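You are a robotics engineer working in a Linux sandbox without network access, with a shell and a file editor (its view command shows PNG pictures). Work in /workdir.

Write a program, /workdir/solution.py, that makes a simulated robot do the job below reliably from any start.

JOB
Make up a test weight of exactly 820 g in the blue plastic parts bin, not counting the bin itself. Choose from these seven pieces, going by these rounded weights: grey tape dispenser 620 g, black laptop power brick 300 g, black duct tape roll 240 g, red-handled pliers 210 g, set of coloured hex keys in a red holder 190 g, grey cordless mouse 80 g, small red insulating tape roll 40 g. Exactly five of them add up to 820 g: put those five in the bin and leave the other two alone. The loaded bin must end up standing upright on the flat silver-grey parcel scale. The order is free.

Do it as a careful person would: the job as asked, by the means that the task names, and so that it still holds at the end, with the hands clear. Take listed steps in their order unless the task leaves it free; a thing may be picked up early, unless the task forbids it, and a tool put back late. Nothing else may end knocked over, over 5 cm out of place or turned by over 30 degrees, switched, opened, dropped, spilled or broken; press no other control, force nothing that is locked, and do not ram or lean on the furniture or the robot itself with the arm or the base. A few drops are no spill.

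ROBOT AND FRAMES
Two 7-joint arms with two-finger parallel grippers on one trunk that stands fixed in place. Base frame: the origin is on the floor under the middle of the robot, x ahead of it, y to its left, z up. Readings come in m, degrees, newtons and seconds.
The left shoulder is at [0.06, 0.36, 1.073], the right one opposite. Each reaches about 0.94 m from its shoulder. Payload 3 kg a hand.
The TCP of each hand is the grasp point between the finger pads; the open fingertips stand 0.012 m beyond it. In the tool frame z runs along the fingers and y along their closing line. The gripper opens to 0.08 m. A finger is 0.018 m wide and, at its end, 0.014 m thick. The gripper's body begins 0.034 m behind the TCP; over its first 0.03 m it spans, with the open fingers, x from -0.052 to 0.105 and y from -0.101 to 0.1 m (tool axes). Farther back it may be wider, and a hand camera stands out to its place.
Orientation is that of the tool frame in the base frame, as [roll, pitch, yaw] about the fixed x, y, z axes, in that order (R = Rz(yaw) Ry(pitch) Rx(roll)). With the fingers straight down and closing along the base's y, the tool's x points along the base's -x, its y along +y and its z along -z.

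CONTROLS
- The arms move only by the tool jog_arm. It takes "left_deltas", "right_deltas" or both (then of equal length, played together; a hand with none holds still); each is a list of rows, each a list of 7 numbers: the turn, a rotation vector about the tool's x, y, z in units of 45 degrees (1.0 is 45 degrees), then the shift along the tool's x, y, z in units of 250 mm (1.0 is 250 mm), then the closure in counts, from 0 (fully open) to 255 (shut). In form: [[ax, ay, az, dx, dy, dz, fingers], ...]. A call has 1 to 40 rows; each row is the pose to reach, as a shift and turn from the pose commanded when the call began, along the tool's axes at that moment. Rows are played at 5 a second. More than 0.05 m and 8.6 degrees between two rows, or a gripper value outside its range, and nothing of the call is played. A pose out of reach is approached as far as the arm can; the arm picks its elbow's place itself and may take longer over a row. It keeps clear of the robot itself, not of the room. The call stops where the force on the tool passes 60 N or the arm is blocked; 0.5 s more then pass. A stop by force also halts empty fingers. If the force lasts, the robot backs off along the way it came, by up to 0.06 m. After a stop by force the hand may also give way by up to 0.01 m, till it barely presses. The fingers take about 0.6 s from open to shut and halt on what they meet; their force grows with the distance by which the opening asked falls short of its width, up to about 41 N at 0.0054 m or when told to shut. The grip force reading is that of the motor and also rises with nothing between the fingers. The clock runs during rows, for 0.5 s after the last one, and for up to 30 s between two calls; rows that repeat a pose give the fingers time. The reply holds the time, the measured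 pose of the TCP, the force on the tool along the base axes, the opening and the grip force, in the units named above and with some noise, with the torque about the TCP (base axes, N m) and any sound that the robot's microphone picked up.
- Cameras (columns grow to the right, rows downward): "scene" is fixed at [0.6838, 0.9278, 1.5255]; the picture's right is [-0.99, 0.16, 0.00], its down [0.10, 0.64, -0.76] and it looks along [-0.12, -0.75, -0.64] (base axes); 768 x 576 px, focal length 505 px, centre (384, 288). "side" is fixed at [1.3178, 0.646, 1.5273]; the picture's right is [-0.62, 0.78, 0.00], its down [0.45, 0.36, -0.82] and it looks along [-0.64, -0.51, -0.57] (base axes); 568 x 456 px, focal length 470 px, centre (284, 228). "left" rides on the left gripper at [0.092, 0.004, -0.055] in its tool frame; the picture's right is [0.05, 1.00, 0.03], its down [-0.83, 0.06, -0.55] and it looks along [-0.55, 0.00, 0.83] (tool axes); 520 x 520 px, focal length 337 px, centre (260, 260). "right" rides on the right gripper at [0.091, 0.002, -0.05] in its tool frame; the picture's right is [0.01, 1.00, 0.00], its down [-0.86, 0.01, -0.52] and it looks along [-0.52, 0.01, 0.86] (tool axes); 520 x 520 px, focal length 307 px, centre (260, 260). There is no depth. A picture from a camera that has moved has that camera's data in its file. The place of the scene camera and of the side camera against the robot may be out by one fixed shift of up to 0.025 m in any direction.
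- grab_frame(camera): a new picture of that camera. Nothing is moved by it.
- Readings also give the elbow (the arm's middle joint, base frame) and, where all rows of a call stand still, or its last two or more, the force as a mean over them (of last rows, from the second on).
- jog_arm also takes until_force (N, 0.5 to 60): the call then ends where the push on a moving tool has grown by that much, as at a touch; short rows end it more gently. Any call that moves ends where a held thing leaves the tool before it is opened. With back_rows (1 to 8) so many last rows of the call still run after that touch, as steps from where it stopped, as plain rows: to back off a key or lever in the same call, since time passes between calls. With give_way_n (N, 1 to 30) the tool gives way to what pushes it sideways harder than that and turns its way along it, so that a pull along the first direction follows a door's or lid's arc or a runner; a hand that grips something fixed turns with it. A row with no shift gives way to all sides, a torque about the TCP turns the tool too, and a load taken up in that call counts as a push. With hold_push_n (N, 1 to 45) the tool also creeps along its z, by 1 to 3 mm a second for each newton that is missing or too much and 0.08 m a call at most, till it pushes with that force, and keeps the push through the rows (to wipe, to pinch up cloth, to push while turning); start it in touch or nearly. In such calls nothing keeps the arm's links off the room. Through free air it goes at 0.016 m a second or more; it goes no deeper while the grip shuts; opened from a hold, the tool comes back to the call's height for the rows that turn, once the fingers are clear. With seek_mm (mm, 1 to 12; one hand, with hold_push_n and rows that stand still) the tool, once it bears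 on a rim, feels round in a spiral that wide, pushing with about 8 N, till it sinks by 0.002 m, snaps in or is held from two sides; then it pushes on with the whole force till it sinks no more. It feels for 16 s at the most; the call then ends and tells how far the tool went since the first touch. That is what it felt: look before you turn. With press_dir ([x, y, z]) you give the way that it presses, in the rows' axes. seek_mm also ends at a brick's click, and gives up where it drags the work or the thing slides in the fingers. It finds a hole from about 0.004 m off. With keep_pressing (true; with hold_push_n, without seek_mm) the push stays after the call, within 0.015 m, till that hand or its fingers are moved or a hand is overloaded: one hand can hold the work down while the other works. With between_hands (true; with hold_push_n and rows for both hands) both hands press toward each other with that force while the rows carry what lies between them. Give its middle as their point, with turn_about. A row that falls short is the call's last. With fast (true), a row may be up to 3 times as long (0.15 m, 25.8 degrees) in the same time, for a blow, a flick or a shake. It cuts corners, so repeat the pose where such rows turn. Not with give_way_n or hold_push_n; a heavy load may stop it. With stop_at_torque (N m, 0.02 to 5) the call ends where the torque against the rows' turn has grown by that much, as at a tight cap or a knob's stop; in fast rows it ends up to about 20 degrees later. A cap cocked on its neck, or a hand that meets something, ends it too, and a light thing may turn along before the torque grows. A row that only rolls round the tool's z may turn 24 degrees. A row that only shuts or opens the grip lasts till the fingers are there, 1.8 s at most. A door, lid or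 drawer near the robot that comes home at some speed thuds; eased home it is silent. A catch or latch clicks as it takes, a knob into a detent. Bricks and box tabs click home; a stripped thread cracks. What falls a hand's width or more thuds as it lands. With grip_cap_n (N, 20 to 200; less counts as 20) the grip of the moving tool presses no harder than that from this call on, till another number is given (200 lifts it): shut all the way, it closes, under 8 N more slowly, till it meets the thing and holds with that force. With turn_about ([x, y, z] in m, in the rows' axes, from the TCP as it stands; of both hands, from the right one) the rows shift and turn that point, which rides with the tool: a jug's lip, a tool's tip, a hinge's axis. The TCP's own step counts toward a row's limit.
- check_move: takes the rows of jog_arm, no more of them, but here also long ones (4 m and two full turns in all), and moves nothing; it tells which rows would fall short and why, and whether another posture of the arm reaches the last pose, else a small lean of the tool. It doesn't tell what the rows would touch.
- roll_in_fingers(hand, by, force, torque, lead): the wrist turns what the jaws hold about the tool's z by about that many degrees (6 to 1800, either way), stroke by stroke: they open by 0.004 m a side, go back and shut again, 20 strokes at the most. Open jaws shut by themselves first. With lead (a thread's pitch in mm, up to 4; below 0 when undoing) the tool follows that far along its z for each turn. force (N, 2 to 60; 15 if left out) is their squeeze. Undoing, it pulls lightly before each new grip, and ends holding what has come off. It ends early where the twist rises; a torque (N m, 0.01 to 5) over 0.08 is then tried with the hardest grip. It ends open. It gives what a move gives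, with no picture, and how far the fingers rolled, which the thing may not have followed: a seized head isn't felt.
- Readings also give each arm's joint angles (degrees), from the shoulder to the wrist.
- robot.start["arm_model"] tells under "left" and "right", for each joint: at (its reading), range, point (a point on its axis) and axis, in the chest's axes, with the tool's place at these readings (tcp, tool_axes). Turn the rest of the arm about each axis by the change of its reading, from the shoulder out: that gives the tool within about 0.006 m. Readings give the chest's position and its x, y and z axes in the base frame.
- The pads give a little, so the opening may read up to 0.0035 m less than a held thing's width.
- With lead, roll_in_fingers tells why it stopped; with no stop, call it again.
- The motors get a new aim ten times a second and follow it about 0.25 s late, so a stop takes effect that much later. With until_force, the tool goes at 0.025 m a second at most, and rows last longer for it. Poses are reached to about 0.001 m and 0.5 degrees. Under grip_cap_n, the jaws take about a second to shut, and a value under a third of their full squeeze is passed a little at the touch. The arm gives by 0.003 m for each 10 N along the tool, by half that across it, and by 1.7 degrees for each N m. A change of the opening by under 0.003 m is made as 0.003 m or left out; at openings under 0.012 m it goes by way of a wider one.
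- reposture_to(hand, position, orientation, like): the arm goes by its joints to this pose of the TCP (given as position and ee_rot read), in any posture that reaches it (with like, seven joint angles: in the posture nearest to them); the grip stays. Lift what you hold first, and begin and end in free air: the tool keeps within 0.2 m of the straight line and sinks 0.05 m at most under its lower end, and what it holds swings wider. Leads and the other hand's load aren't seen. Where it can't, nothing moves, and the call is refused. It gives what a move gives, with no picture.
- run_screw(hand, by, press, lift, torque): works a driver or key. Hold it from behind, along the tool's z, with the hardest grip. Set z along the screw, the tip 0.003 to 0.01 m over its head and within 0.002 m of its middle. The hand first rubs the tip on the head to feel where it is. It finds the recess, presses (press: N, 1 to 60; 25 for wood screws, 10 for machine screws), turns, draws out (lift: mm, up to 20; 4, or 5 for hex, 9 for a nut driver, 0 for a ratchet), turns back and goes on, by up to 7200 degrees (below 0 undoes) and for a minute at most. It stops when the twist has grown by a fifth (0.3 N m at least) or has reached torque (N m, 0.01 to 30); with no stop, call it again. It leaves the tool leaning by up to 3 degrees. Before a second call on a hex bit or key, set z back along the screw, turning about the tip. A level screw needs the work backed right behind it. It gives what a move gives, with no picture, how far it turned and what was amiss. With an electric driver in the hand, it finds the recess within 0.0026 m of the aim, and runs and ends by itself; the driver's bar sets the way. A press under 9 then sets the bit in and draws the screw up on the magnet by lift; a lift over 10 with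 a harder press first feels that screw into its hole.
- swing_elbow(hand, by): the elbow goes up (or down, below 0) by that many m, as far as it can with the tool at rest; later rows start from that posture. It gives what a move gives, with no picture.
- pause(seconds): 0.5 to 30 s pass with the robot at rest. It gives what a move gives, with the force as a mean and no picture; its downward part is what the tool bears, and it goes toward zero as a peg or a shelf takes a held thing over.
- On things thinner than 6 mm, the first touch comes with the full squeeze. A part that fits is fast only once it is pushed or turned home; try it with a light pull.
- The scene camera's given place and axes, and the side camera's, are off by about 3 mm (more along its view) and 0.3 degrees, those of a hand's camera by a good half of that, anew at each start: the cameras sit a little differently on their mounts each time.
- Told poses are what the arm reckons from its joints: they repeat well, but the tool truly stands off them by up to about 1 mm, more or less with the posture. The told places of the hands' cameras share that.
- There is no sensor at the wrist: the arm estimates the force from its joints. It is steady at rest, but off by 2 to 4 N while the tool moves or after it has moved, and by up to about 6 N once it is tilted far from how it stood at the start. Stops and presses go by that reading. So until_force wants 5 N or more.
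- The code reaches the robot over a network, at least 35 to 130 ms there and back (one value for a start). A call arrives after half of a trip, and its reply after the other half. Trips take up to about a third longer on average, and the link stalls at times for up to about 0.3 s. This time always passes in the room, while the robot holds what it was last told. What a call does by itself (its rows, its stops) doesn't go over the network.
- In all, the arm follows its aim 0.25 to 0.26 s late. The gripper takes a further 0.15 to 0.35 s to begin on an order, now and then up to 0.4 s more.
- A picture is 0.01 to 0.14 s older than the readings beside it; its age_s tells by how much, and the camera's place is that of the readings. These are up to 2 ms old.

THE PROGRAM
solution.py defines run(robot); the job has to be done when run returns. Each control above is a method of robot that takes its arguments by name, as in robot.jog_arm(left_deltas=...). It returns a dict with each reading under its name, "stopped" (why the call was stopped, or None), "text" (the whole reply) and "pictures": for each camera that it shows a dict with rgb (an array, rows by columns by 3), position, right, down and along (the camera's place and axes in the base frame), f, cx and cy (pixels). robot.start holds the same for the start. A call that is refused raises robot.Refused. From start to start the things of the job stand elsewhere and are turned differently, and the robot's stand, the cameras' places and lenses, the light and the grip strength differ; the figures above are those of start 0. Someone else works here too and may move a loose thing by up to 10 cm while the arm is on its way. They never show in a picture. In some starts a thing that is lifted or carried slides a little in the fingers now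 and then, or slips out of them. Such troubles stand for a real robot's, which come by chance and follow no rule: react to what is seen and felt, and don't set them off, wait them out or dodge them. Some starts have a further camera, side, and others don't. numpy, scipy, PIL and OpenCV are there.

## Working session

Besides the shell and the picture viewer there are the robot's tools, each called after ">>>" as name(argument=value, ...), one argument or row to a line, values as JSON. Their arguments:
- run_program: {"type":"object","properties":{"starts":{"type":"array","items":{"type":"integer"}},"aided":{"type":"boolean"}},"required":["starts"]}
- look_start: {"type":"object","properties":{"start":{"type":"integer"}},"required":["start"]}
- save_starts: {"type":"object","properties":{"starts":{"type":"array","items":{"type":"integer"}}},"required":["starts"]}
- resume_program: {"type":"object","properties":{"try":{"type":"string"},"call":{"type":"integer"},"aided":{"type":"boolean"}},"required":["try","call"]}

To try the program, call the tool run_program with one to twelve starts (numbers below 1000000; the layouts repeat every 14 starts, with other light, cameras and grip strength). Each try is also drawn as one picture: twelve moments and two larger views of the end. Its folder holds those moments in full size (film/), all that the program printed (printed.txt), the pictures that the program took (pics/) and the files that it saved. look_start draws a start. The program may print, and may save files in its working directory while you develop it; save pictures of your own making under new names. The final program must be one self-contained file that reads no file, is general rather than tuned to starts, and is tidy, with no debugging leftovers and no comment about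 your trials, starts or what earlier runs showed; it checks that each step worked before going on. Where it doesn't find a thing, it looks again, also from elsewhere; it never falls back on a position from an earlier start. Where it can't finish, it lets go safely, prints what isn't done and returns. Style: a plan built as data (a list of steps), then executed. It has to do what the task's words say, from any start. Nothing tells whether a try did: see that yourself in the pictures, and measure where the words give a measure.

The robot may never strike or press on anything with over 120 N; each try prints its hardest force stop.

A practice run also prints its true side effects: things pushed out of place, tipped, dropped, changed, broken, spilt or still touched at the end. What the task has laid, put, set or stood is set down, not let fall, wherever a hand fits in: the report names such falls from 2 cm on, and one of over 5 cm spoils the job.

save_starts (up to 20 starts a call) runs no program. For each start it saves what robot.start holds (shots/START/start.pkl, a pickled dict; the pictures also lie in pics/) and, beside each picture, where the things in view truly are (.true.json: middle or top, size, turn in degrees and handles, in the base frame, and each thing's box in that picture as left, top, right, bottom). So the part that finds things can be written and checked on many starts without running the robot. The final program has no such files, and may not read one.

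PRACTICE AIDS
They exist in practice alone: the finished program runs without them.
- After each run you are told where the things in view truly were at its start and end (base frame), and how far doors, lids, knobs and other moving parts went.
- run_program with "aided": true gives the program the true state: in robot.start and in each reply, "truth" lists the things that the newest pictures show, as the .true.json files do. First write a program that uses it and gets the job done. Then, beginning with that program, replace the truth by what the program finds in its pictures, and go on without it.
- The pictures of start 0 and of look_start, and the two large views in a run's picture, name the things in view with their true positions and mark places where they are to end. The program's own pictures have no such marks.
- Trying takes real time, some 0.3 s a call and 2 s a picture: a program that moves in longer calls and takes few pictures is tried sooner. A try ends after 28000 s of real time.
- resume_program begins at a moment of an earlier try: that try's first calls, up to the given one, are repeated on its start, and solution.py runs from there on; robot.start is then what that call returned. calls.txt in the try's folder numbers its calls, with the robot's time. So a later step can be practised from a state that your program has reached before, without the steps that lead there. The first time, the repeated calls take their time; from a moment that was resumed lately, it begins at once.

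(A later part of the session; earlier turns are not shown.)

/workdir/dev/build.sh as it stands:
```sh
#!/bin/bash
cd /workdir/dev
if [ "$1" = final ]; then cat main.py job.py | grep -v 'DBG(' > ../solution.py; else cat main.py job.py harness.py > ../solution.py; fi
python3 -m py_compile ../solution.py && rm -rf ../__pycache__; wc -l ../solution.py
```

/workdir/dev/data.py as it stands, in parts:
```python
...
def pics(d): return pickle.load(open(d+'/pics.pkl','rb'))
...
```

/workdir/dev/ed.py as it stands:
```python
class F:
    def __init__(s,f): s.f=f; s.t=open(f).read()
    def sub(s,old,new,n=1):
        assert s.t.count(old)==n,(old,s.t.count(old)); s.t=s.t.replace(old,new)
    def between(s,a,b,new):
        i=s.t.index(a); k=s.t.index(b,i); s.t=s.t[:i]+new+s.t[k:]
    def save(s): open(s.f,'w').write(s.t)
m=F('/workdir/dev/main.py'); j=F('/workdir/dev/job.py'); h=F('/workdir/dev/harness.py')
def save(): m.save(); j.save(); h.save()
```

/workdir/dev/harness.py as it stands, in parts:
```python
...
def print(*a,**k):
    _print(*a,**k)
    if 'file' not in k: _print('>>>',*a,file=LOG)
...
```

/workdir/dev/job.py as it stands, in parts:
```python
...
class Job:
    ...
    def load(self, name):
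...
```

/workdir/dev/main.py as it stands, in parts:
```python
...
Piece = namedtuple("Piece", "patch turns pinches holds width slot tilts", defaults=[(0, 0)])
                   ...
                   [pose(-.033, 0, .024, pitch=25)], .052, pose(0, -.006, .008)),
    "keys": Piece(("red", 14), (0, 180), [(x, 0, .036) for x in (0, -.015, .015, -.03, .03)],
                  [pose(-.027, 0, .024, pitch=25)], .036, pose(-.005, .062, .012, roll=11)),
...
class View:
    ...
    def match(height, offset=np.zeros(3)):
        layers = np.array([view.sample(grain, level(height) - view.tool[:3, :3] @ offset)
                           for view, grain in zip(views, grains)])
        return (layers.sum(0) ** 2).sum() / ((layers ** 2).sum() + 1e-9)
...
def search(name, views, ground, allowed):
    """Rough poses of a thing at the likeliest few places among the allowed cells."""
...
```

>>> run_program(
  starts=[132,133,134,135,136,137,138,139],
  aided=true,
)

```text
start 132: the program ran to its end; ended at 675 s after 312 calls; force stops 0; side effects: none; picture: runs/025_start132/film.png
truly, at the start (base frame, m): laptop power brick middle [0.732, 0.145, 0.784], turned -161.0 degrees; parts bin middle [0.644, -0.085, 0.833], turned 113.0 degrees; hex key set middle [0.666, 0.413, 0.785], turned 26.0 degrees; pliers middle [0.692, 0.337, 0.778], turned 4.0 degrees; cordless mouse middle [0.695, 0.243, 0.789], turned 93.0 degrees; insulating tape middle [0.563, 0.161, 0.78], turned 153.0 degrees; parcel scale middle [0.672, -0.416, 0.78], turned 117.0 degrees; mug middle [0.658, 0.566, 0.818], turned 111.0 degrees; parcel scale tare button middle [0.724, -0.328, 0.79], slid to -0.0 (shut 0.0, open 0.002)
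truly, at the end (base frame, m): laptop power brick middle [0.656, -0.418, 0.806], turned 43.0 degrees; parts bin middle [0.659, -0.421, 0.851], turned 43.0 degrees; hex key set middle [0.696, -0.471, 0.807], turned -136.0 degrees; pliers middle [0.644, -0.389, 0.85], turned 133.0 degrees; cordless mouse middle [0.653, -0.415, 0.838], turned -48.0 degrees; insulating tape middle [0.678, -0.49, 0.83], turned 96.0 degrees; parcel scale middle [0.672, -0.416, 0.78], turned 117.0 degrees; mug middle [0.658, 0.566, 0.818], turned 111.0 degrees
truly, parts that move: parcel scale tare button slides from 0 (shut) to 2 (open) mm: -0 at the start, -0 to -0 on the way, -0 at the end; sixteen amp breaker lever turns from -35 (shut) to 35 (open) degrees: -35 at the start, -35 to -35 on the way, -35 at the end
The bin stands on the scale with the five pieces in it.

start 133: the program ran to its end; ended at 824 s after 380 calls; force stops 0; side effects: none; picture: runs/025_start133/film.png
truly, at the start (base frame, m): laptop power brick middle [0.735, 0.161, 0.789], turned 179.0 degrees; parts bin middle [0.634, -0.11, 0.838], turned -104.0 degrees; hex key set middle [0.682, 0.235, 0.789], turned 4.0 degrees; pliers middle [0.669, 0.321, 0.783], turned 7.0 degrees; cordless mouse middle [0.648, 0.48, 0.793], turned -144.0 degrees; insulating tape middle [0.598, 0.112, 0.785], turned -62.0 degrees; parcel scale middle [0.737, -0.399, 0.784], turned -17.0 degrees
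truly, at the end (base frame, m): laptop power brick middle [0.732, -0.382, 0.811], turned 73.0 degrees; parts bin middle [0.74, -0.384, 0.856], turned 73.0 degrees; hex key set middle [0.803, -0.409, 0.811], turned -110.0 degrees; pliers middle [0.711, -0.357, 0.834], turned -176.0 degrees; cordless mouse middle [0.756, -0.398, 0.843], turned 162.0 degrees; insulating tape middle [0.809, -0.43, 0.835], turned -64.0 degrees; parcel scale middle [0.738, -0.399, 0.784], turned -17.0 degrees
truly, parts that move: sixteen amp breaker lever turns from -35 (shut) to 35 (open) degrees: -35 at the start, -35 to -35 on the way, -35 at the end; parcel scale tare button slides from 0 (shut) to 2 (open) mm: -0 at the start, -0 to -0 on the way, -0 at the end
Trying to put the mouse in the bin: it slipped out of the fingers.
Trying to put the mouse in the bin: it slipped out of the fingers.
The bin stands on the scale with the five pieces in it.

start 134: the program ran to its end; ended at 608 s after 277 calls; force stops 0; side effects: none; picture: runs/025_start134/film.png
truly, at the start (base frame, m): laptop power brick middle [0.719, 0.417, 0.784], turned -56.0 degrees; parts bin middle [0.675, -0.214, 0.833], turned -89.0 degrees; hex key set middle [0.682, 0.201, 0.784], turned -146.0 degrees; pliers middle [0.713, 0.314, 0.778], turned -16.0 degrees; cordless mouse middle [0.759, -0.025, 0.788], turned -126.0 degrees; insulating tape middle [0.603, 0.012, 0.78], turned -162.0 degrees; parcel scale middle [0.748, -0.448, 0.779], turned 0.0 degrees
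truly, at the end (base frame, m): laptop power brick middle [0.739, -0.433, 0.806], turned 90.0 degrees; parts bin middle [0.748, -0.434, 0.851], turned 90.0 degrees; hex key set middle [0.811, -0.44, 0.806], turned -93.0 degrees; pliers middle [0.712, -0.415, 0.829], turned -161.0 degrees; cordless mouse middle [0.763, -0.443, 0.838], turned 177.0 degrees; insulating tape middle [0.829, -0.472, 0.83], turned -161.0 degrees; parcel scale middle [0.748, -0.448, 0.779], turned 0.0 degrees; light bulb box middle [0.635, 0.636, 0.829], turned 28.0 degrees
truly, parts that move: sixteen amp breaker lever turns from -35 (shut) to 35 (open) degrees: -35 at the start, -35 to -35 on the way, -35 at the end; parcel scale tare button slides from 0 (shut) to 2 (open) mm: -0 at the start, -0 to -0 on the way, -0 at the end
The bin stands on the scale with the five pieces in it.

start 135: the program ran to its end; ended at 1227 s after 566 calls; force stops 0; side effects: none; picture: runs/025_start135/film.png
truly, at the start (base frame, m): laptop power brick middle [0.73, 0.466, 0.785], turned 12.0 degrees; parts bin middle [0.7, -0.162, 0.834], turned -169.0 degrees; hex key set middle [0.819, 0.099, 0.786], turned 162.0 degrees; pliers middle [0.775, 0.34, 0.779], turned -113.0 degrees; cordless mouse middle [0.655, 0.148, 0.79], turned 133.0 degrees; insulating tape middle [0.606, 0.018, 0.781], turned 66.0 degrees; parcel scale middle [0.733, -0.445, 0.781], turned 102.0 degrees; parcel scale tare button middle [0.805, -0.374, 0.791], slid to -0.0 (shut 0.0, open 0.002)
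truly, at the end (base frame, m): laptop power brick middle [0.723, -0.456, 0.807], turned -167.0 degrees; parts bin middle [0.72, -0.448, 0.852], turned -168.0 degrees; hex key set middle [0.702, -0.391, 0.808], turned 12.0 degrees; pliers middle [0.735, -0.482, 0.845], turned -79.0 degrees; cordless mouse middle [0.718, -0.451, 0.839], turned -76.0 degrees; insulating tape middle [0.678, -0.393, 0.831], turned 56.0 degrees; parcel scale middle [0.733, -0.445, 0.781], turned 102.0 degrees; mug middle [0.636, 0.62, 0.819], turned 102.0 degrees
truly, parts that move: parcel scale tare button slides from 0 (shut) to 2 (open) mm: -0 at the start, -0 to -0 on the way, -0 at the end; sixteen amp breaker lever turns from -35 (shut) to 35 (open) degrees: -35 at the start, -35 to -35 on the way, -35 at the end
Trying to put the power brick in the bin: it slipped out of the fingers.
Trying to put the insulating tape in the bin: it slipped out of the fingers.
Trying to put the insulating tape in the bin: it slipped out of the fingers.
Trying to put the pliers in the bin: it slipped out of the fingers.
Trying to put the pliers in the bin: it slipped out of the fingers.
The bin stands on the scale with the five pieces in it.

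start 136: the program ran to its end; ended at 692 s after 300 calls; force stops 0; side effects: none; picture: runs/025_start136/film.png
truly, at the start (base frame, m): laptop power brick middle [0.655, 0.178, 0.804], turned 10.0 degrees; parts bin middle [0.673, -0.229, 0.852], turned -168.0 degrees; hex key set middle [0.75, 0.057, 0.804], turned 112.0 degrees; pliers middle [0.7, 0.339, 0.798], turned -37.0 degrees; cordless mouse middle [0.716, 0.482, 0.808], turned -7.0 degrees; insulating tape middle [0.607, 0.089, 0.799], turned 93.0 degrees; parcel scale middle [0.695, -0.476, 0.799], turned 103.0 degrees
truly, at the end (base frame, m): laptop power brick middle [0.684, -0.488, 0.826], turned -167.0 degrees; parts bin middle [0.682, -0.479, 0.87], turned -166.0 degrees; hex key set middle [0.663, -0.422, 0.826], turned 15.0 degrees; pliers middle [0.686, -0.515, 0.868], turned -78.0 degrees; cordless mouse middle [0.679, -0.486, 0.857], turned -71.0 degrees; insulating tape middle [0.636, -0.43, 0.849], turned 26.0 degrees; parcel scale middle [0.695, -0.476, 0.799], turned 103.0 degrees
truly, parts that move: sixteen amp breaker lever turns from -35 (shut) to 35 (open) degrees: -35 at the start, -35 to -35 on the way, -35 at the end; parcel scale tare button slides from 0 (shut) to 2 (open) mm: -0 at the start, -0 to -0 on the way, -0 at the end
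The bin stands on the scale with the five pieces in it.

start 137: the program ran to its end; ended at 672 s after 290 calls; force stops 0; side effects: none; picture: runs/025_start137/film.png
truly, at the start (base frame, m): laptop power brick middle [0.785, 0.126, 0.803], turned 41.0 degrees; parts bin middle [0.702, -0.141, 0.852], turned 60.0 degrees; hex key set middle [0.73, 0.434, 0.803], turned -124.0 degrees; pliers middle [0.713, 0.286, 0.797], turned -147.0 degrees; cordless mouse middle [0.727, 0.203, 0.807], turned -75.0 degrees; insulating tape middle [0.653, 0.081, 0.799], turned -86.0 degrees; parcel scale middle [0.739, -0.42, 0.798], turned -139.0 degrees; parcel scale tare button middle [0.641, -0.392, 0.808], slid to -0.0 (shut 0.0, open 0.002)
truly, at the end (base frame, m): laptop power brick middle [0.743, -0.436, 0.825], turned 131.0 degrees; parts bin middle [0.747, -0.431, 0.87], turned 131.0 degrees; hex key set middle [0.789, -0.386, 0.825], turned 132.0 degrees; pliers middle [0.712, -0.443, 0.855], turned -129.0 degrees; cordless mouse middle [0.749, -0.415, 0.857], turned 50.0 degrees; insulating tape middle [0.775, -0.36, 0.849], turned 142.0 degrees; parcel scale middle [0.739, -0.42, 0.798], turned -139.0 degrees; lid middle [0.716, 0.628, 0.999], turned -106.0 degrees; pen pot middle [0.585, 0.566, 0.838], turned -157.0 degrees; parcel scale tare button middle [0.641, -0.392, 0.808], slid to -0.0 (shut 0.0, open 0.002); water bottle middle [0.716, 0.628, 0.896], turned -106.0 degrees
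truly, parts that move: parcel scale tare button slides from 0 (shut) to 2 (open) mm: -0 at the start, -0 to -0 on the way, -0 at the end; sixteen amp breaker lever turns from -35 (shut) to 35 (open) degrees: -35 at the start, -35 to -35 on the way, -35 at the end
The bin stands on the scale with the five pieces in it.

start 138: the program ran to its end; ended at 674 s after 305 calls; force stops 0; side effects: none; picture: runs/025_start138/film.png
truly, at the start (base frame, m): laptop power brick middle [0.734, 0.116, 0.794], turned 148.0 degrees; parts bin middle [0.68, -0.063, 0.843], turned -70.0 degrees; hex key set middle [0.718, 0.307, 0.794], turned 10.0 degrees; pliers middle [0.682, 0.383, 0.788], turned 7.0 degrees; cordless mouse middle [0.575, 0.497, 0.798], turned 115.0 degrees; insulating tape middle [0.555, 0.153, 0.79], turned 49.0 degrees; parcel scale middle [0.75, -0.343, 0.789], turned 15.0 degrees; sixteen amp breaker lever middle [0.86, 0.533, 0.864], turned to -35.0 degrees (shut -35.0, open 35.0); screw terminal middle [0.77, 0.565, 0.787], turned -81.0 degrees; mug middle [0.564, 0.738, 0.828], turned 128.0 degrees; duct tape middle [0.917, 0.022, 0.804], turned 14.0 degrees; sixteen amp breaker middle [0.87, 0.534, 0.826], turned 4.0 degrees
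truly, at the end (base frame, m): laptop power brick middle [0.741, -0.334, 0.816], turned 107.0 degrees; parts bin middle [0.749, -0.332, 0.861], turned 107.0 degrees; hex key set middle [0.808, -0.322, 0.816], turned -73.0 degrees; pliers middle [0.713, -0.324, 0.856], turned -158.0 degrees; cordless mouse middle [0.744, -0.333, 0.847], turned 9.0 degrees; insulating tape middle [0.816, -0.342, 0.84], turned 54.0 degrees; parcel scale middle [0.75, -0.343, 0.789], turned 15.0 degrees
truly, parts that move: sixteen amp breaker lever turns from -35 (shut) to 35 (open) degrees: -35 at the start, -35 to -35 on the way, -35 at the end; parcel scale tare button slides from 0 (shut) to 2 (open) mm: -0 at the start, -0 to -0 on the way, -0 at the end
The bin stands on the scale with the five pieces in it.

start 139: the program ran to its end; ended at 636 s after 293 calls; force stops 0; side effects: none; picture: runs/025_start139/film.png
truly, at the start (base frame, m): laptop power brick middle [0.675, 0.425, 0.79], turned 53.0 degrees; parts bin middle [0.639, -0.143, 0.838], turned -151.0 degrees; hex key set middle [0.705, 0.15, 0.79], turned -99.0 degrees; pliers middle [0.721, 0.272, 0.784], turned 8.0 degrees; cordless mouse middle [0.785, 0.08, 0.794], turned -47.0 degrees; insulating tape middle [0.596, 0.104, 0.785], turned -110.0 degrees; parcel scale middle [0.607, -0.444, 0.785], turned -104.0 degrees; lid middle [0.94, -0.29, 0.986], turned 15.0 degrees; water bottle middle [0.94, -0.29, 0.882], turned 15.0 degrees
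truly, at the end (base frame, m): laptop power brick middle [0.615, -0.453, 0.812], turned -14.0 degrees; parts bin middle [0.618, -0.445, 0.856], turned 166.0 degrees; hex key set middle [0.627, -0.385, 0.812], turned 165.0 degrees; pliers middle [0.604, -0.477, 0.859], turned -106.0 degrees; cordless mouse middle [0.613, -0.454, 0.843], turned -102.0 degrees; insulating tape middle [0.601, -0.38, 0.835], turned 155.0 degrees; parcel scale middle [0.607, -0.444, 0.785], turned -104.0 degrees; parcel scale tare button middle [0.51, -0.476, 0.795], slid to -0.0 (shut 0.0, open 0.002)
truly, parts that move: parcel scale tare button slides from 0 (shut) to 2 (open) mm: -0 at the start, -0 to -0 on the way, -0 at the end; sixteen amp breaker lever turns from -35 (shut) to 35 (open) degrees: -35 at the start, -35 to -35 on the way, -35 at the end
The bin stands on the scale with the five pieces in it.
```

```bash
cd /workdir/dev && cat > a3.py <<'E'
import re,glob,sys,collections,numpy as np
Q=collections.defaultdict(list); E=collections.defaultdict(list)
for d in sorted(glob.glob('/workdir/runs/%s_*'%sys.argv[1])):
    if d.endswith('023_start124'): continue
    r=d.split('/')[-1][1:].replace('start','')
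    for l in open(d+'/log.txt'):
        m=re.match(r'\s*## (survey|inspect|hover|loaded) ([a-z ]+?) at \[.*err \[(.*?)\] (\S+)(.*)',l)
        if not m: continue
        e=np.hypot(*map(float,m[3].split()[:2])); v=m[5].split()
        q=max(map(float,v[-2:])) if m[1]=='hover' else float(v[-1])
        Q[m[1],m[2]].append((q,r)); E[m[1],m[2]].append((round(e),r))
for k in sorted(Q): print(*k,len(Q[k]),'lowest',*['%.2f(%s)'%x for x in sorted(Q[k])[:3]],*(['| err']+['%d(%s)'%x for x in sorted(E[k])[::-1][:3]])*(k[0]!='loaded'))
E
python3 a3.py '02[345]'
```

```text
hover bin 24 lowest 0.29(24_126) 1.29(25_134) 1.45(24_125) | err 27(24_126) 12(25_134) 11(23_120)
hover brick 51 lowest 1.51(25_137) 1.59(25_136) 1.66(23_120) | err 6(23_120) 5(25_138) 5(25_137)
hover keys 54 lowest -0.00(24_129) 0.47(25_138) 1.37(25_132) | err 72(24_129) 51(25_138) 22(24_130)
hover mouse 49 lowest 0.00(23_123) 0.71(25_133) 1.02(25_136) | err 84(23_123) 23(25_133) 6(25_133)
hover pliers 56 lowest 1.45(23_121) 1.55(25_135) 1.60(24_130) | err 15(25_135) 5(23_121) 4(25_135)
hover tape 26 lowest 1.72(23_117) 1.75(23_123) 1.79(24_129) | err 3(25_137) 3(25_135) 3(25_135)
inspect bin 186 lowest 1.35(23_117) 1.40(24_127) 1.40(24_127) | err 4(24_126) 4(24_126) 3(24_131)
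inspect brick 53 lowest 1.69(25_136) 1.71(25_133) 1.74(25_137) | err 4(23_119) 3(25_137) 3(25_137)
inspect keys 63 lowest 1.45(24_125) 1.56(24_129) 1.57(24_129) | err 10(25_132) 4(24_130) 3(25_133)
inspect mouse 59 lowest 1.33(23_123) 1.33(24_129) 1.34(25_133) | err 5(25_133) 5(25_133) 5(24_129)
inspect pliers 56 lowest 1.43(24_129) 1.58(25_135) 1.60(25_133) | err 15(25_135) 4(24_130) 4(23_121)
inspect scale 23 lowest 1.32(25_139) 1.34(24_125) 1.51(25_134) | err 4(25_139) 4(24_130) 4(24_125)
inspect tape 26 lowest 1.63(24_129) 1.80(23_117) 1.80(24_124) | err 3(24_131) 3(24_130) 2(25_138)
loaded brick 23 lowest 0.95(25_136) 0.96(24_130) 0.97(23_122)
loaded keys 23 lowest 0.63(25_134) 0.77(24_125) 0.79(24_127)
loaded mouse 23 lowest 0.87(23_117) 0.88(24_131) 0.91(25_138)
loaded pliers 23 lowest 1.06(24_127) 1.07(25_135) 1.08(24_130)
loaded tape 24 lowest 0.00(25_135) 0.82(24_127) 0.84(24_126)
survey bin 90 lowest 0.90(25_135) 0.99(25_136) 1.01(23_120) | err 3(25_134) 3(25_133) 3(24_131)
survey brick 74 lowest 1.12(25_138) 1.15(24_129) 1.20(25_135) | err 4(25_134) 3(25_133) 3(24_129)
survey keys 76 lowest 1.01(25_133) 1.05(24_125) 1.05(24_125) | err 4(25_134) 3(24_131) 2(25_139)
survey mouse 79 lowest 1.16(24_129) 1.18(24_130) 1.18(25_139) | err 6(25_133) 5(24_130) 5(24_130)
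survey pliers 90 lowest 1.11(25_139) 1.16(24_129) 1.20(24_125) | err 15(25_135) 3(25_139) 3(25_135)
survey scale 90 lowest 0.93(24_125) 1.01(25_139) 1.23(24_125) | err 5(24_125) 4(25_132) 4(24_130)
survey tape 81 lowest 1.36(25_139) 1.37(24_129) 1.45(24_124) | err 3(25_134) 3(25_134) 2(25_139)
```

View /workdir/runs/025_start134/film.png

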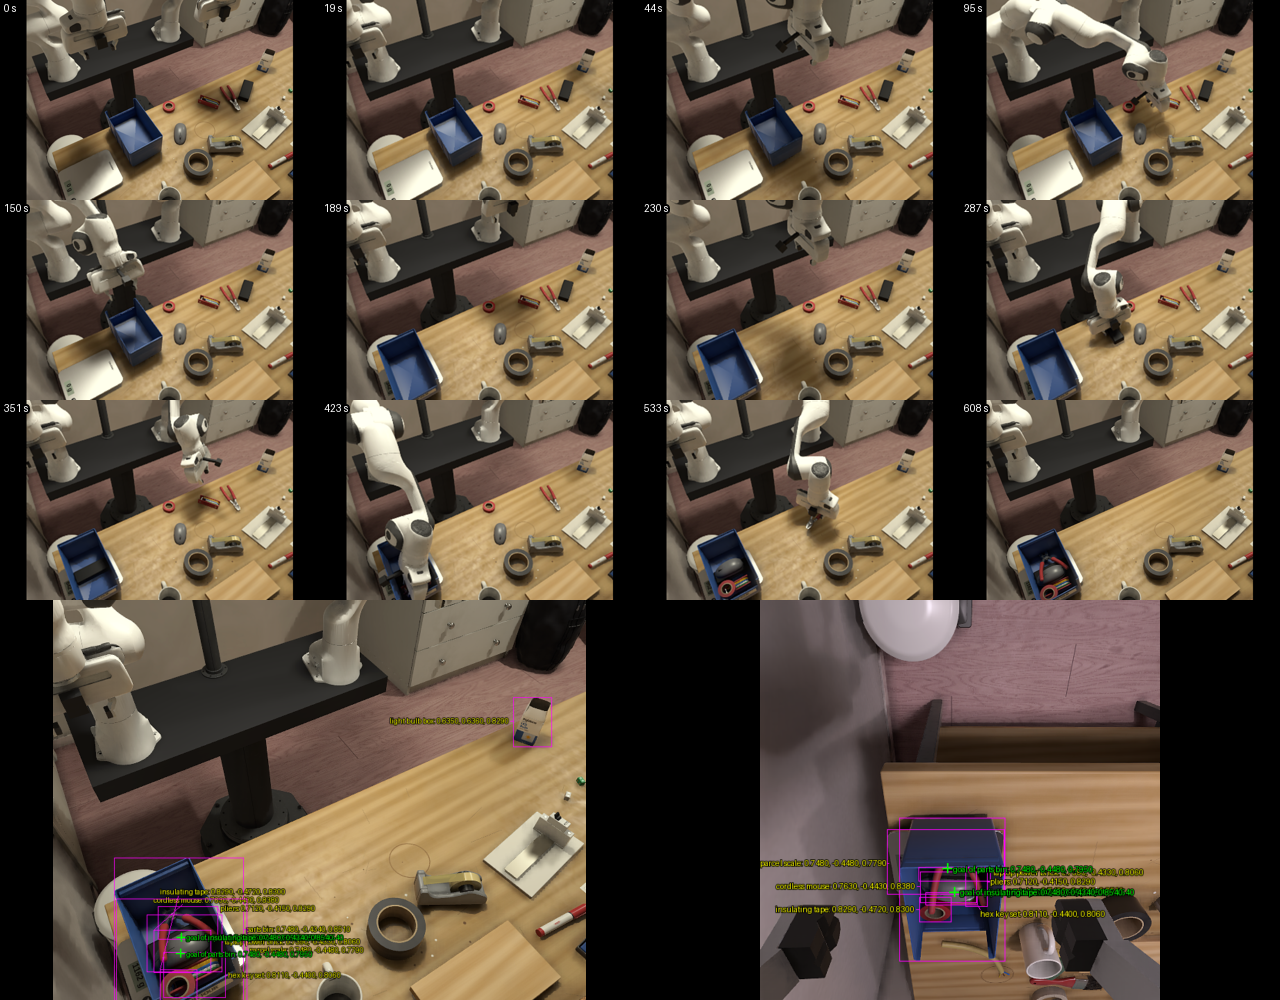

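```bash
cd /workdir/dev && python3 - <<'E'
from ed import *
m.sub('Piece(("red", 14)','Piece(("red", 11)')
save()
E
./build.sh; cp main.py main_v4.py; cp job.py job_v4.py
```

```text
1405 ../solution.py
```

>>> run_program(
  starts=[140,141,142,143,144,145,146,147],
  aided=true,
)

```text
start 140: the program ran to its end; ended at 685 s after 323 calls; force stops 0; side effects: none; picture: runs/026_start140/film.png
truly, at the start (base frame, m): laptop power brick middle [0.651, 0.528, 0.797], turned 94.0 degrees; parts bin middle [0.704, -0.151, 0.846], turned 113.0 degrees; hex key set middle [0.692, 0.223, 0.798], turned 176.0 degrees; pliers middle [0.731, 0.37, 0.791], turned 67.0 degrees; cordless mouse middle [0.82, 0.118, 0.802], turned 42.0 degrees; insulating tape middle [0.681, 0.091, 0.793], turned -102.0 degrees; parcel scale middle [0.827, -0.428, 0.793], turned -172.0 degrees; lid middle [0.968, -0.161, 0.994], turned 15.0 degrees; parcel scale tare button middle [0.761, -0.35, 0.803], slid to -0.0 (shut 0.0, open 0.002); water bottle middle [0.968, -0.161, 0.89], turned 15.0 degrees
truly, at the end (base frame, m): laptop power brick middle [0.802, -0.458, 0.819], turned 122.0 degrees; parts bin middle [0.807, -0.455, 0.864], turned 122.0 degrees; hex key set middle [0.862, -0.426, 0.82], turned 123.0 degrees; pliers middle [0.773, -0.465, 0.862], turned -148.0 degrees; cordless mouse middle [0.801, -0.463, 0.851], turned 27.0 degrees; insulating tape middle [0.874, -0.449, 0.843], turned -120.0 degrees; parcel scale middle [0.827, -0.428, 0.793], turned -172.0 degrees
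truly, parts that move: parcel scale tare button slides from 0 (shut) to 2 (open) mm: -0 at the start, -0 to -0 on the way, -0 at the end; sixteen amp breaker lever turns from -35 (shut) to 35 (open) degrees: -35 at the start, -35 to -35 on the way, -35 at the end
The bin stands on the scale with the five pieces in it.

start 141: the program ran to its end; ended at 1527 s after 730 calls; force stops 0; side effects: none; picture: runs/026_start141/film.png
truly, at the start (base frame, m): laptop power brick middle [0.769, 0.183, 0.8], turned -157.0 degrees; parts bin middle [0.673, -0.136, 0.849], turned 104.0 degrees; hex key set middle [0.648, 0.246, 0.8], turned 29.0 degrees; pliers middle [0.662, 0.326, 0.794], turned 8.0 degrees; cordless mouse middle [0.686, 0.59, 0.804], turned -20.0 degrees; insulating tape middle [0.624, 0.095, 0.796], turned 70.0 degrees; parcel scale middle [0.775, -0.369, 0.795], turned -136.0 degrees; lid middle [0.541, 0.439, 0.996], turned -81.0 degrees; water bottle middle [0.541, 0.439, 0.893], turned -81.0 degrees; parcel scale tare button middle [0.676, -0.346, 0.805], slid to -0.0 (shut 0.0, open 0.002); light bulb box middle [0.953, -0.131, 0.845], turned 139.0 degrees; sixteen amp breaker lever middle [0.757, 0.464, 0.87], turned to -35.0 degrees (shut -35.0, open 35.0)
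truly, at the end (base frame, m): laptop power brick middle [0.779, -0.384, 0.822], turned 133.0 degrees; parts bin middle [0.786, -0.375, 0.867], turned 135.0 degrees; hex key set middle [0.831, -0.339, 0.822], turned -46.0 degrees; pliers middle [0.756, -0.396, 0.858], turned -133.0 degrees; cordless mouse middle [0.788, -0.378, 0.854], turned 46.0 degrees; insulating tape middle [0.851, -0.357, 0.846], turned -172.0 degrees; parcel scale middle [0.775, -0.369, 0.795], turned -136.0 degrees; lid middle [0.539, 0.443, 0.996], turned -85.0 degrees; water bottle middle [0.539, 0.443, 0.893], turned -85.0 degrees; parcel scale tare button middle [0.676, -0.346, 0.805], slid to -0.0 (shut 0.0, open 0.002); sixteen amp breaker lever middle [0.757, 0.464, 0.87], turned to -35.0 degrees (shut -35.0, open 35.0)
truly, parts that move: parcel scale tare button slides from 0 (shut) to 2 (open) mm: -0 at the start, -0 to -0 on the way, -0 at the end; sixteen amp breaker lever turns from -35 (shut) to 35 (open) degrees: -35 at the start, -35 to -35 on the way, -35 at the end
Trying to put the power brick in the bin: it slipped out of the fingers.
Trying to put the insulating tape in the bin: it slipped out of the fingers.
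Trying to put the insulating tape in the bin: it slipped out of the fingers.
Trying to put the pliers in the bin: it slipped out of the fingers.
Trying to put the pliers in the bin: the pliers did not come down freely.
Trying to put the pliers in the bin: the pliers did not come down freely.
Trying to put the pliers in the bin: the pliers did not come down freely.
Trying to put the pliers in the bin: the pliers did not come down freely.
Trying to put the pliers in the bin: it slipped out of the fingers.
The bin stands on the scale with the five pieces in it.

start 142: the program ran to its end; ended at 662 s after 299 calls; force stops 0; side effects: none; picture: runs/026_start142/film.png
truly, at the start (base frame, m): laptop power brick middle [0.696, 0.188, 0.789], turned -148.0 degrees; parts bin middle [0.708, -0.163, 0.837], turned 2.0 degrees; hex key set middle [0.816, 0.076, 0.789], turned 31.0 degrees; pliers middle [0.709, 0.292, 0.783], turned 3.0 degrees; cordless mouse middle [0.773, 0.486, 0.793], turned 2.0 degrees; insulating tape middle [0.654, 0.047, 0.784], turned -31.0 degrees; parcel scale middle [0.663, -0.484, 0.784], turned -88.0 degrees
truly, at the end (base frame, m): laptop power brick middle [0.677, -0.464, 0.811], turned -176.0 degrees; parts bin middle [0.678, -0.47, 0.855], turned 4.0 degrees; hex key set middle [0.673, -0.532, 0.811], turned 4.0 degrees; pliers middle [0.701, -0.437, 0.837], turned 112.0 degrees; cordless mouse middle [0.673, -0.482, 0.842], turned -99.0 degrees; insulating tape middle [0.649, -0.539, 0.834], turned -106.0 degrees; parcel scale middle [0.663, -0.484, 0.784], turned -88.0 degrees; lid middle [0.647, 0.684, 0.985], turned -26.0 degrees; parcel scale tare button middle [0.58, -0.543, 0.794],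 slid to -0.0 (shut 0.0, open 0.002); water bottle middle [0.647, 0.684, 0.881], turned -26.0 degrees
truly, parts that move: sixteen amp breaker lever turns from -35 (shut) to 35 (open) degrees: -35 at the start, -35 to -35 on the way, -35 at the end; parcel scale tare button slides from 0 (shut) to 2 (open) mm: -0 at the start, -0 to -0 on the way, -0 at the end
The bin stands on the scale with the five pieces in it.

start 143: the program ran to its end; ended at 646 s after 284 calls; force stops 0; side effects: none; picture: runs/026_start143/film.png
truly, at the start (base frame, m): laptop power brick middle [0.698, 0.102, 0.785], turned -23.0 degrees; parts bin middle [0.639, -0.278, 0.833], turned -34.0 degrees; hex key set middle [0.785, 0.425, 0.785], turned -38.0 degrees; pliers middle [0.728, 0.232, 0.779], turned 165.0 degrees; cordless mouse middle [0.812, -0.005, 0.789], turned -108.0 degrees; insulating tape middle [0.61, -0.004, 0.78], turned 82.0 degrees; parcel scale middle [0.684, -0.561, 0.78], turned 165.0 degrees; sixteen amp breaker lever middle [0.902, 0.311, 0.855], turned to -35.0 degrees (shut -35.0, open 35.0); lid middle [0.653, 0.585, 0.981], turned -85.0 degrees; parcel scale tare button middle [0.653, -0.464, 0.79], slid to -0.0 (shut 0.0, open 0.002)
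truly, at the end (base frame, m): laptop power brick middle [0.672, -0.571, 0.807], turned -106.0 degrees; parts bin middle [0.683, -0.574, 0.851], turned 76.0 degrees; hex key set middle [0.739, -0.596, 0.807], turned -103.0 degrees; pliers middle [0.645, -0.56, 0.849], turned 167.0 degrees; cordless mouse middle [0.672, -0.577, 0.838], turned 162.0 degrees; insulating tape middle [0.732, -0.626, 0.83], turned 78.0 degrees; parcel scale middle [0.684, -0.561, 0.78], turned 165.0 degrees; lid middle [0.653, 0.585, 0.981], turned -85.0 degrees; water bottle middle [0.653, 0.585, 0.877], turned -85.0 degrees; parcel scale tare button middle [0.653, -0.464, 0.79], slid to -0.0 (shut 0.0, open 0.002)
truly, parts that move: sixteen amp breaker lever turns from -35 (shut) to 35 (open) degrees: -35 at the start, -35 to -35 on the way, -35 at the end; parcel scale tare button slides from 0 (shut) to 2 (open) mm: -0 at the start, -0 to -0 on the way, -0 at the end
The bin stands on the scale with the five pieces in it.

start 144: the program ran to its end; ended at 707 s after 323 calls; force stops 0; side effects: none; picture: runs/026_start144/film.png
truly, at the start (base frame, m): laptop power brick middle [0.721, 0.437, 0.797], turned -120.0 degrees; parts bin middle [0.708, -0.223, 0.846], turned 2.0 degrees; hex key set middle [0.839, 0.051, 0.797], turned -104.0 degrees; pliers middle [0.716, 0.234, 0.791], turned -162.0 degrees; cordless mouse middle [0.708, 0.15, 0.801], turned -80.0 degrees; insulating tape middle [0.656, 0.029, 0.793], turned 19.0 degrees; parcel scale middle [0.737, -0.49, 0.792], turned -56.0 degrees
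truly, at the end (base frame, m): laptop power brick middle [0.745, -0.475, 0.819], turned -139.0 degrees; parts bin middle [0.748, -0.481, 0.864], turned 42.0 degrees; hex key set middle [0.785, -0.533, 0.819], turned -139.0 degrees; pliers middle [0.738, -0.443, 0.841], turned 150.0 degrees; cordless mouse middle [0.75, -0.5, 0.85], turned 128.0 degrees; insulating tape middle [0.77, -0.558, 0.843], turned -20.0 degrees; parcel scale middle [0.737, -0.49, 0.792], turned -56.0 degrees; light bulb box middle [0.618, 0.675, 0.842], turned 19.0 degrees
truly, parts that move: sixteen amp breaker lever turns from -35 (shut) to 35 (open) degrees: -35 at the start, -35 to -35 on the way, -35 at the end; parcel scale tare button slides from 0 (shut) to 2 (open) mm: -0 at the start, -0 to -0 on the way, -0 at the end
The bin stands on the scale with the five pieces in it.

start 145: the program ran to its end; ended at 859 s after 398 calls; force stops 0; side effects: none; picture: runs/026_start145/film.png
truly, at the start (base frame, m): laptop power brick middle [0.683, 0.465, 0.785], turned 0.0 degrees; parts bin middle [0.654, -0.197, 0.834], turned 107.0 degrees; hex key set middle [0.807, -0.01, 0.786], turned 107.0 degrees; pliers middle [0.705, 0.237, 0.779], turned 90.0 degrees; cordless mouse middle [0.78, 0.157, 0.79], turned 170.0 degrees; insulating tape middle [0.614, -0.061, 0.781], turned 72.0 degrees; parcel scale middle [0.734, -0.456, 0.781], turned 8.0 degrees; sixteen amp breaker lever middle [0.919, 0.417, 0.856], turned to -35.0 degrees (shut -35.0, open 35.0)
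truly, at the end (base frame, m): laptop power brick middle [0.723, -0.444, 0.807], turned -80.0 degrees; parts bin middle [0.731, -0.442, 0.852], turned 100.0 degrees; hex key set middle [0.791, -0.438, 0.808], turned 100.0 degrees; pliers middle [0.692, -0.428, 0.831], turned -152.0 degrees; cordless mouse middle [0.743, -0.45, 0.839], turned -177.0 degrees; insulating tape middle [0.803, -0.464, 0.831], turned 92.0 degrees; parcel scale middle [0.734, -0.456, 0.781], turned 8.0 degrees
truly, parts that move: sixteen amp breaker lever turns from -35 (shut) to 35 (open) degrees: -35 at the start, -35 to -35 on the way, -35 at the end; parcel scale tare button slides from 0 (shut) to 2 (open) mm: -0 at the start, -0 to -0 on the way, -0 at the end
Trying to put the power brick in the bin: it slipped out of the fingers.
Trying to put the hex keys in the bin: it slipped out of the fingers.
The bin stands on the scale with the five pieces in it.

start 146: the program ran to its end; ended at 633 s after 289 calls; force stops 0; side effects: none; picture: runs/026_start146/film.png
truly, at the start (base frame, m): laptop power brick middle [0.732, 0.145, 0.784], turned -161.0 degrees; parts bin middle [0.644, -0.085, 0.833], turned 113.0 degrees; hex key set middle [0.666, 0.413, 0.785], turned 26.0 degrees; pliers middle [0.692, 0.337, 0.778], turned 4.0 degrees; cordless mouse middle [0.695, 0.243, 0.789], turned 93.0 degrees; insulating tape middle [0.563, 0.161, 0.78], turned 153.0 degrees; parcel scale middle [0.672, -0.416, 0.78], turned 117.0 degrees; mug middle [0.658, 0.566, 0.818], turned 111.0 degrees; parcel scale tare button middle [0.724, -0.328, 0.79], slid to -0.0 (shut 0.0, open 0.002)
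truly, at the end (base frame, m): laptop power brick middle [0.656, -0.421, 0.806], turned 43.0 degrees; parts bin middle [0.66, -0.424, 0.851], turned 43.0 degrees; hex key set middle [0.698, -0.473, 0.807], turned -136.0 degrees; pliers middle [0.647, -0.39, 0.846], turned 137.0 degrees; cordless mouse middle [0.653, -0.422, 0.838], turned -51.0 degrees; insulating tape middle [0.683, -0.486, 0.83], turned 96.0 degrees; parcel scale middle [0.672, -0.416, 0.78], turned 117.0 degrees; mug middle [0.658, 0.566, 0.818], turned 111.0 degrees
truly, parts that move: parcel scale tare button slides from 0 (shut) to 2 (open) mm: -0 at the start, -0 to -0 on the way, -0 at the end; sixteen amp breaker lever turns from -35 (shut) to 35 (open) degrees: -35 at the start, -35 to -35 on the way, -35 at the end
The bin stands on the scale with the five pieces in it.

start 147: the program ran to its end; ended at 914 s after 439 calls; force stops 0; side effects: none; picture: runs/026_start147/film.png
truly, at the start (base frame, m): laptop power brick middle [0.735, 0.161, 0.789], turned 179.0 degrees; parts bin middle [0.634, -0.11, 0.838], turned -104.0 degrees; hex key set middle [0.682, 0.235, 0.789], turned 4.0 degrees; pliers middle [0.669, 0.321, 0.783], turned 7.0 degrees; cordless mouse middle [0.648, 0.48, 0.793], turned -144.0 degrees; insulating tape middle [0.598, 0.112, 0.785], turned -62.0 degrees; parcel scale middle [0.737, -0.399, 0.784], turned -17.0 degrees
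truly, at the end (base frame, m): laptop power brick middle [0.731, -0.379, 0.811], turned 72.0 degrees; parts bin middle [0.74, -0.381, 0.856], turned 73.0 degrees; hex key set middle [0.793, -0.406, 0.811], turned -109.0 degrees; pliers middle [0.711, -0.348, 0.835], turned -174.0 degrees; cordless mouse middle [0.737, -0.392, 0.843], turned 157.0 degrees; insulating tape middle [0.789, -0.421, 0.835], turned -68.0 degrees; parcel scale middle [0.737, -0.399, 0.784], turned -17.0 degrees
truly, parts that move: sixteen amp breaker lever turns from -35 (shut) to 35 (open) degrees: -35 at the start, -35 to -35 on the way, -35 at the end; parcel scale tare button slides from 0 (shut) to 2 (open) mm: -0 at the start, -0 to -0 on the way, -0 at the end
Trying to put the mouse in the bin: it slipped out of the fingers.
Trying to put the mouse in the bin: it slipped out of the fingers.
Trying to put the pliers in the bin: it slipped out of the fingers.
The bin stands on the scale with the five pieces in it.
```

```bash
cd /workdir/dev && grep -E "## (grasp|propped|loaded|inspect) pliers|pliers.*(STOP|thud)|>>>|pic.* (lift|pick|deliver).* pliers" ../runs/026_start141/log.txt | sed -E 's/ J \[[^]]*\]//; s/<load//; s/ +/ /g' | cut -c1-150 | head -48; python3 - <<'E'
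import pickle
P=pickle.load(open('/workdir/runs/026_start141/pics.pkl','rb')); last=None
for i,p in enumerate(P):
    t=p['truth'].get('water bottle'); k=(t['centre'],t['yaw'],t['tilt'])
    if k!=last: print(i,p['call'],p['tag'],k)
    last=k
E
```

```text
>>> Trying to put the power brick in the bin: it slipped out of the fingers.
>>> Trying to put the insulating tape in the bin: it slipped out of the fingers.
>>> Trying to put the insulating tape in the bin: it slipped out of the fingers.
 ## inspect pliers at [0.66 0.335 0.786] 8 err [-0.4 0.8 0.1] -0 1.647
 ## grasp pliers 0.328 left [-0.005 0. 0.015] [-0. 0. 0.] 0.062 (array([0.648, 0.032]), -60)
 ## inspect pliers ajar at [0.62 0.34 0.786] -30 err [ 7. 12. 0.1] -7 1.047
 ## inspect pliers ajar at [0.623 0.338 0.786] -30 err [10.5 10. 0.1] -7 1.219
 ## inspect pliers ajar at [0.623 0.339 0.786] -31 err [ 9.6 10.5 0.1] -8 1.235
 ## grasp pliers ajar 0.482 left [-0.005 0. 0.018] [-0. 0. 28.] 0.072 (array([0.648, 0.032]), -60)
427 pic#138 l pick pliers ajar true in tool [7.8, -7.7, -8.9] yaw 1 tilt 1 at [0.617, 0.332, 0.794] -29.0
428 t914 l lift pliers ajar [618.1, 340.0, 834.0] F [-1.0, -1.3, -1.3] gap 0.0394 0.1 E377 STOP stopped in row 4 (left hand): the held t
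>>> Trying to put the pliers in the bin: it slipped out of the fingers.
 ## propped pliers at [0.621 0.344 0.786] -33 err [-1. 1.7 0.1] 0 1.349 0.0
 ## inspect pliers at [0.622 0.343 0.786] -33 err [-0.7 0.2 0.1] -0 1.729
 ## grasp pliers 0.528 left [0.045 0. 0.015] [-0. 0. 0.] 0.039 (array([0.648, 0.032]), -60)
478 pic#156 l pick pliers true in tool [-44.2, -8.3, -7.8] yaw 0 tilt 1 at [0.618, 0.336, 0.794] -33.0
480 pic#157 l lift pliers true in tool [-42.9, -8.0, -17.6] yaw 0 tilt 16 at [0.619, 0.335, 0.814] -33.0
484 t1038 l travel<deliver<set_down pliers [670.8, -8.0, 894.3] F [-1.3, -2.6, -1.4] gap 0.0243 20.8 E275 STOP stopped in row 35 (left hand): the forc
485 t1039 l travel<deliver<set_down pliers [670.6, -6.7, 894.3] F [-0.9, -3.1, -1.4] gap 0.0242 21.0 E274 STOP stopped in row 4 (left hand): the force
486 pic#158 l deliver<set_down pliers true in tool [-32.1, -8.6, -37.5] yaw 0 tilt 53 at [0.647, 0.017, 0.857] -60.0
487 t1041 l deliver<set_down pliers [671.7, -9.9, 892.6] F [-2.0, -3.0, 0.0] gap 0.0241 20.5 E273 STOP stopped in row 3 (left hand): the force 
488 t1042 l deliver<set_down pliers [670.8, -8.6, 894.1] F [-0.7, -3.5, 0.3] gap 0.0241 20.8 E273 STOP stopped in row 3 (left hand): the force 
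489 t1044 l set_down pliers [671.4, -10.2, 892.9] F [-1.1, -1.3, -1.8] gap 0.0241 20.7 E273 STOP stopped in row 6 (left hand): the force 
490 t1045 l set_down pliers [671.6, -9.1, 893.0] F [-0.8, -3.6, -1.5] gap 0.0238 20.8 E272 STOP stopped in row 5 (left hand): the force 
>>> Trying to put the pliers in the bin: the pliers did not come down freely.
494 t1059 l travel<deliver<set_down pliers [660.3, 317.6, 893.6] F [-1.0, -1.8, 0.1] gap 0.0238 21.0 E382 STOP stopped in row 35 (left hand): the forc
495 t1061 l travel<deliver<set_down pliers [658.6, 319.3, 892.8] F [-1.5, -1.0, -2.3] gap 0.0238 21.0 E383 STOP stopped in row 4 (left hand): the forc
496 pic#159 l deliver<set_down<recover pliers true in tool [-33.2, -8.9, -35.7] yaw 0 tilt 51 at [0.626, 0.33, 0.857] -33.0
497 t1062 l deliver<set_down<recover pliers [659.1, 318.6, 889.6] F [-1.1, 0.2, -2.6] gap 0.0238 21.4 E383 STOP stopped in row 4 (left hand): the forc
498 t1063 l deliver<set_down<recover pliers [657.9, 319.7, 887.7] F [-2.0, -1.2, -3.0] gap 0.0238 20.6 E383 STOP stopped in row 4 (left hand): the for
499 t1065 l set_down<recover pliers [657.9, 318.8, 886.6] F [-0.3, -0.5, -2.6] gap 0.0238 21.1 E383 STOP stopped in row 5 (left hand): the force 
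500 t1066 l set_down<recover pliers [657.3, 320.8, 886.6] F [-0.4, -1.9, -2.6] gap 0.0238 20.8 E384 STOP stopped in row 3 (left hand): the force 
>>> Trying to put the pliers in the bin: the pliers did not come down freely.
502 t1068 l recover pliers [658.0, 319.9, 884.6] F [-1.8, -2.8, -1.8] gap 0.0238 20.7 E384 STOP stopped in row 3 (left hand): the force 
503 t1070 l recover pliers [658.2, 321.6, 881.8] F [-1.9, -1.4, -3.1] gap 0.0237 20.7 E385 STOP stopped in row 4 (left hand): the force 
504 t1071 l recover pliers [657.2, 319.8, 879.6] F [-0.7, -2.7, -3.5] gap 0.0237 21.0 E383 STOP stopped in row 4 (left hand): the force 
505 t1073 l recover pliers [657.4, 321.1, 876.6] F [-1.9, -1.2, -3.1] gap 0.0237 20.8 E385 STOP stopped in row 4 (left hand): the force 
506 t1074 l recover pliers [658.0, 320.5, 871.4] F [-1.8, -0.8, -1.7] gap 0.0237 21.1 E383 STOP stopped in row 5 (left hand): the force 
507 t1076 l recover pliers [656.4, 320.3, 868.8] F [-2.2, -1.7, -2.5] gap 0.0237 20.8 E383 STOP stopped in row 4 (left hand): the force 
508 t1077 l recover pliers [658.7, 320.5, 862.9] F [-2.1, -1.1, -2.7] gap 0.0237 21.3 E384 STOP stopped in row 5 (left hand): the force 
509 t1079 l recover pliers [657.8, 320.1, 857.6] F [-1.4, -0.3, -1.9] gap 0.0237 21.1 E384 STOP stopped in row 5 (left hand): the force 
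510 t1082 l recover pliers [656.0, 321.0, 798.2] F [-2.1, -2.4, -1.1] gap 0.0237 21.0 E387 STOP stopped in row 16 (left hand): the force
511 t1084 l recover pliers [658.4, 320.7, 798.7] F [-2.3, -1.0, 0.2] gap 0.0237 21.1 E387 STOP stopped in row 4 (left hand): the force 
 ## propped pliers at [0.616 0.348 0.786] -32 err [-0.3 1.1 0.1] -0 1.315 0.0
 ## inspect pliers at [0.616 0.347 0.786] -33 err [-0.4 -0.2 0.1] -1 1.736
 ## grasp pliers 0.584 left [0.045 0. 0.015] [-0. 0. 0.] 0.039 (array([0.648, 0.032]), -60)
559 pic#177 l pick pliers true in tool [-45.0, -7.6, -7.6] yaw -0 tilt 1 at [0.612, 0.34, 0.794] -33.0
561 pic#178 l lift pliers true in tool [-44.3, -7.8, -17.7] yaw -0 tilt 16 at [0.612, 0.34, 0.814] -33.0
0 3 tour<survey  ([0.541, 0.439, 0.893], -81.0, 0)
160 516 tour<survey  ([0.54, 0.441, 0.893], -83.0, 0)
181 593 tour<survey  ([0.539, 0.443, 0.893], -85.0, 0)
```

```bash
cd /workdir/dev && cat > a4.py <<'E'
import re,glob,sys,collections
C=collections.Counter(); hi=[]; n=0
for d in sorted(glob.glob('/workdir/runs/%s_*'%sys.argv[1])):
    r=d.split('/')[-1][1:].replace('start',''); top=0
    for l in open(d+'/log.txt'):
        m=re.search(r'## grasp ([a-z ]+?) +([\d.]+) (left|right) \[(.*?)\] \[(.*?)\] (\S+) \(array',l)
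        if m and m[1]!='bin': C[m[1],round(float(m[4].split()[0]),3)]+=1
        m=re.search(r'travel<deliver<set_down ([a-z ]+) \[(.*?)\]',l)
        if m and m[1]!='bin': top=max(top,float(m[2].split(',')[2])); name=m[1]
        if 'let_go' in l and top:
            n+=1
            if top>940: hi.append('%s:%s:%d'%(r,name,top))
            top=0
print(dict(C)); print(n,len(hi),*hi)
E
python3 a4.py '02[3-6]'
```

```text
{('brick', 0.0): 33, ('keys', -0.015): 3, ('mouse', 0.0): 37, ('pliers', -0.005): 33, ('keys', 0.0): 24, ('tape', 0.0): 1, ('brick', 0.035): 1, ('pliers', 0.045): 7, ('keys', 0.03): 2, ('pliers', -0.025): 1, ('keys', 0.015): 3, ('keys', -0.03): 5, ('keys', 0.002): 1, ('pliers ajar', -0.005): 1}
133 31 23_118:keys:951 23_121:brick:950 23_121:pliers:1064 23_121:pliers:1036 23_122:mouse:975 23_123:brick:943 23_123:keys:995 23_123:pliers:955 24_126:mouse:941 24_126:pliers:979 24_127:mouse:993 24_128:mouse:990 24_129:keys:1006 24_129:pliers:1006 24_130:brick:979 25_132:keys:957 25_133:mouse:960 25_135:pliers:1048 25_136:mouse:975 25_137:keys:976 25_137:pliers:954 26_140:pliers:979 26_141:mouse:995 26_141:pliers:1052 26_141:pliers:1062 26_141:pliers:1060 26_142:mouse:1019 26_143:keys:1006 26_143:pliers:1016 26_144:brick:979 26_147:keys:961
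```

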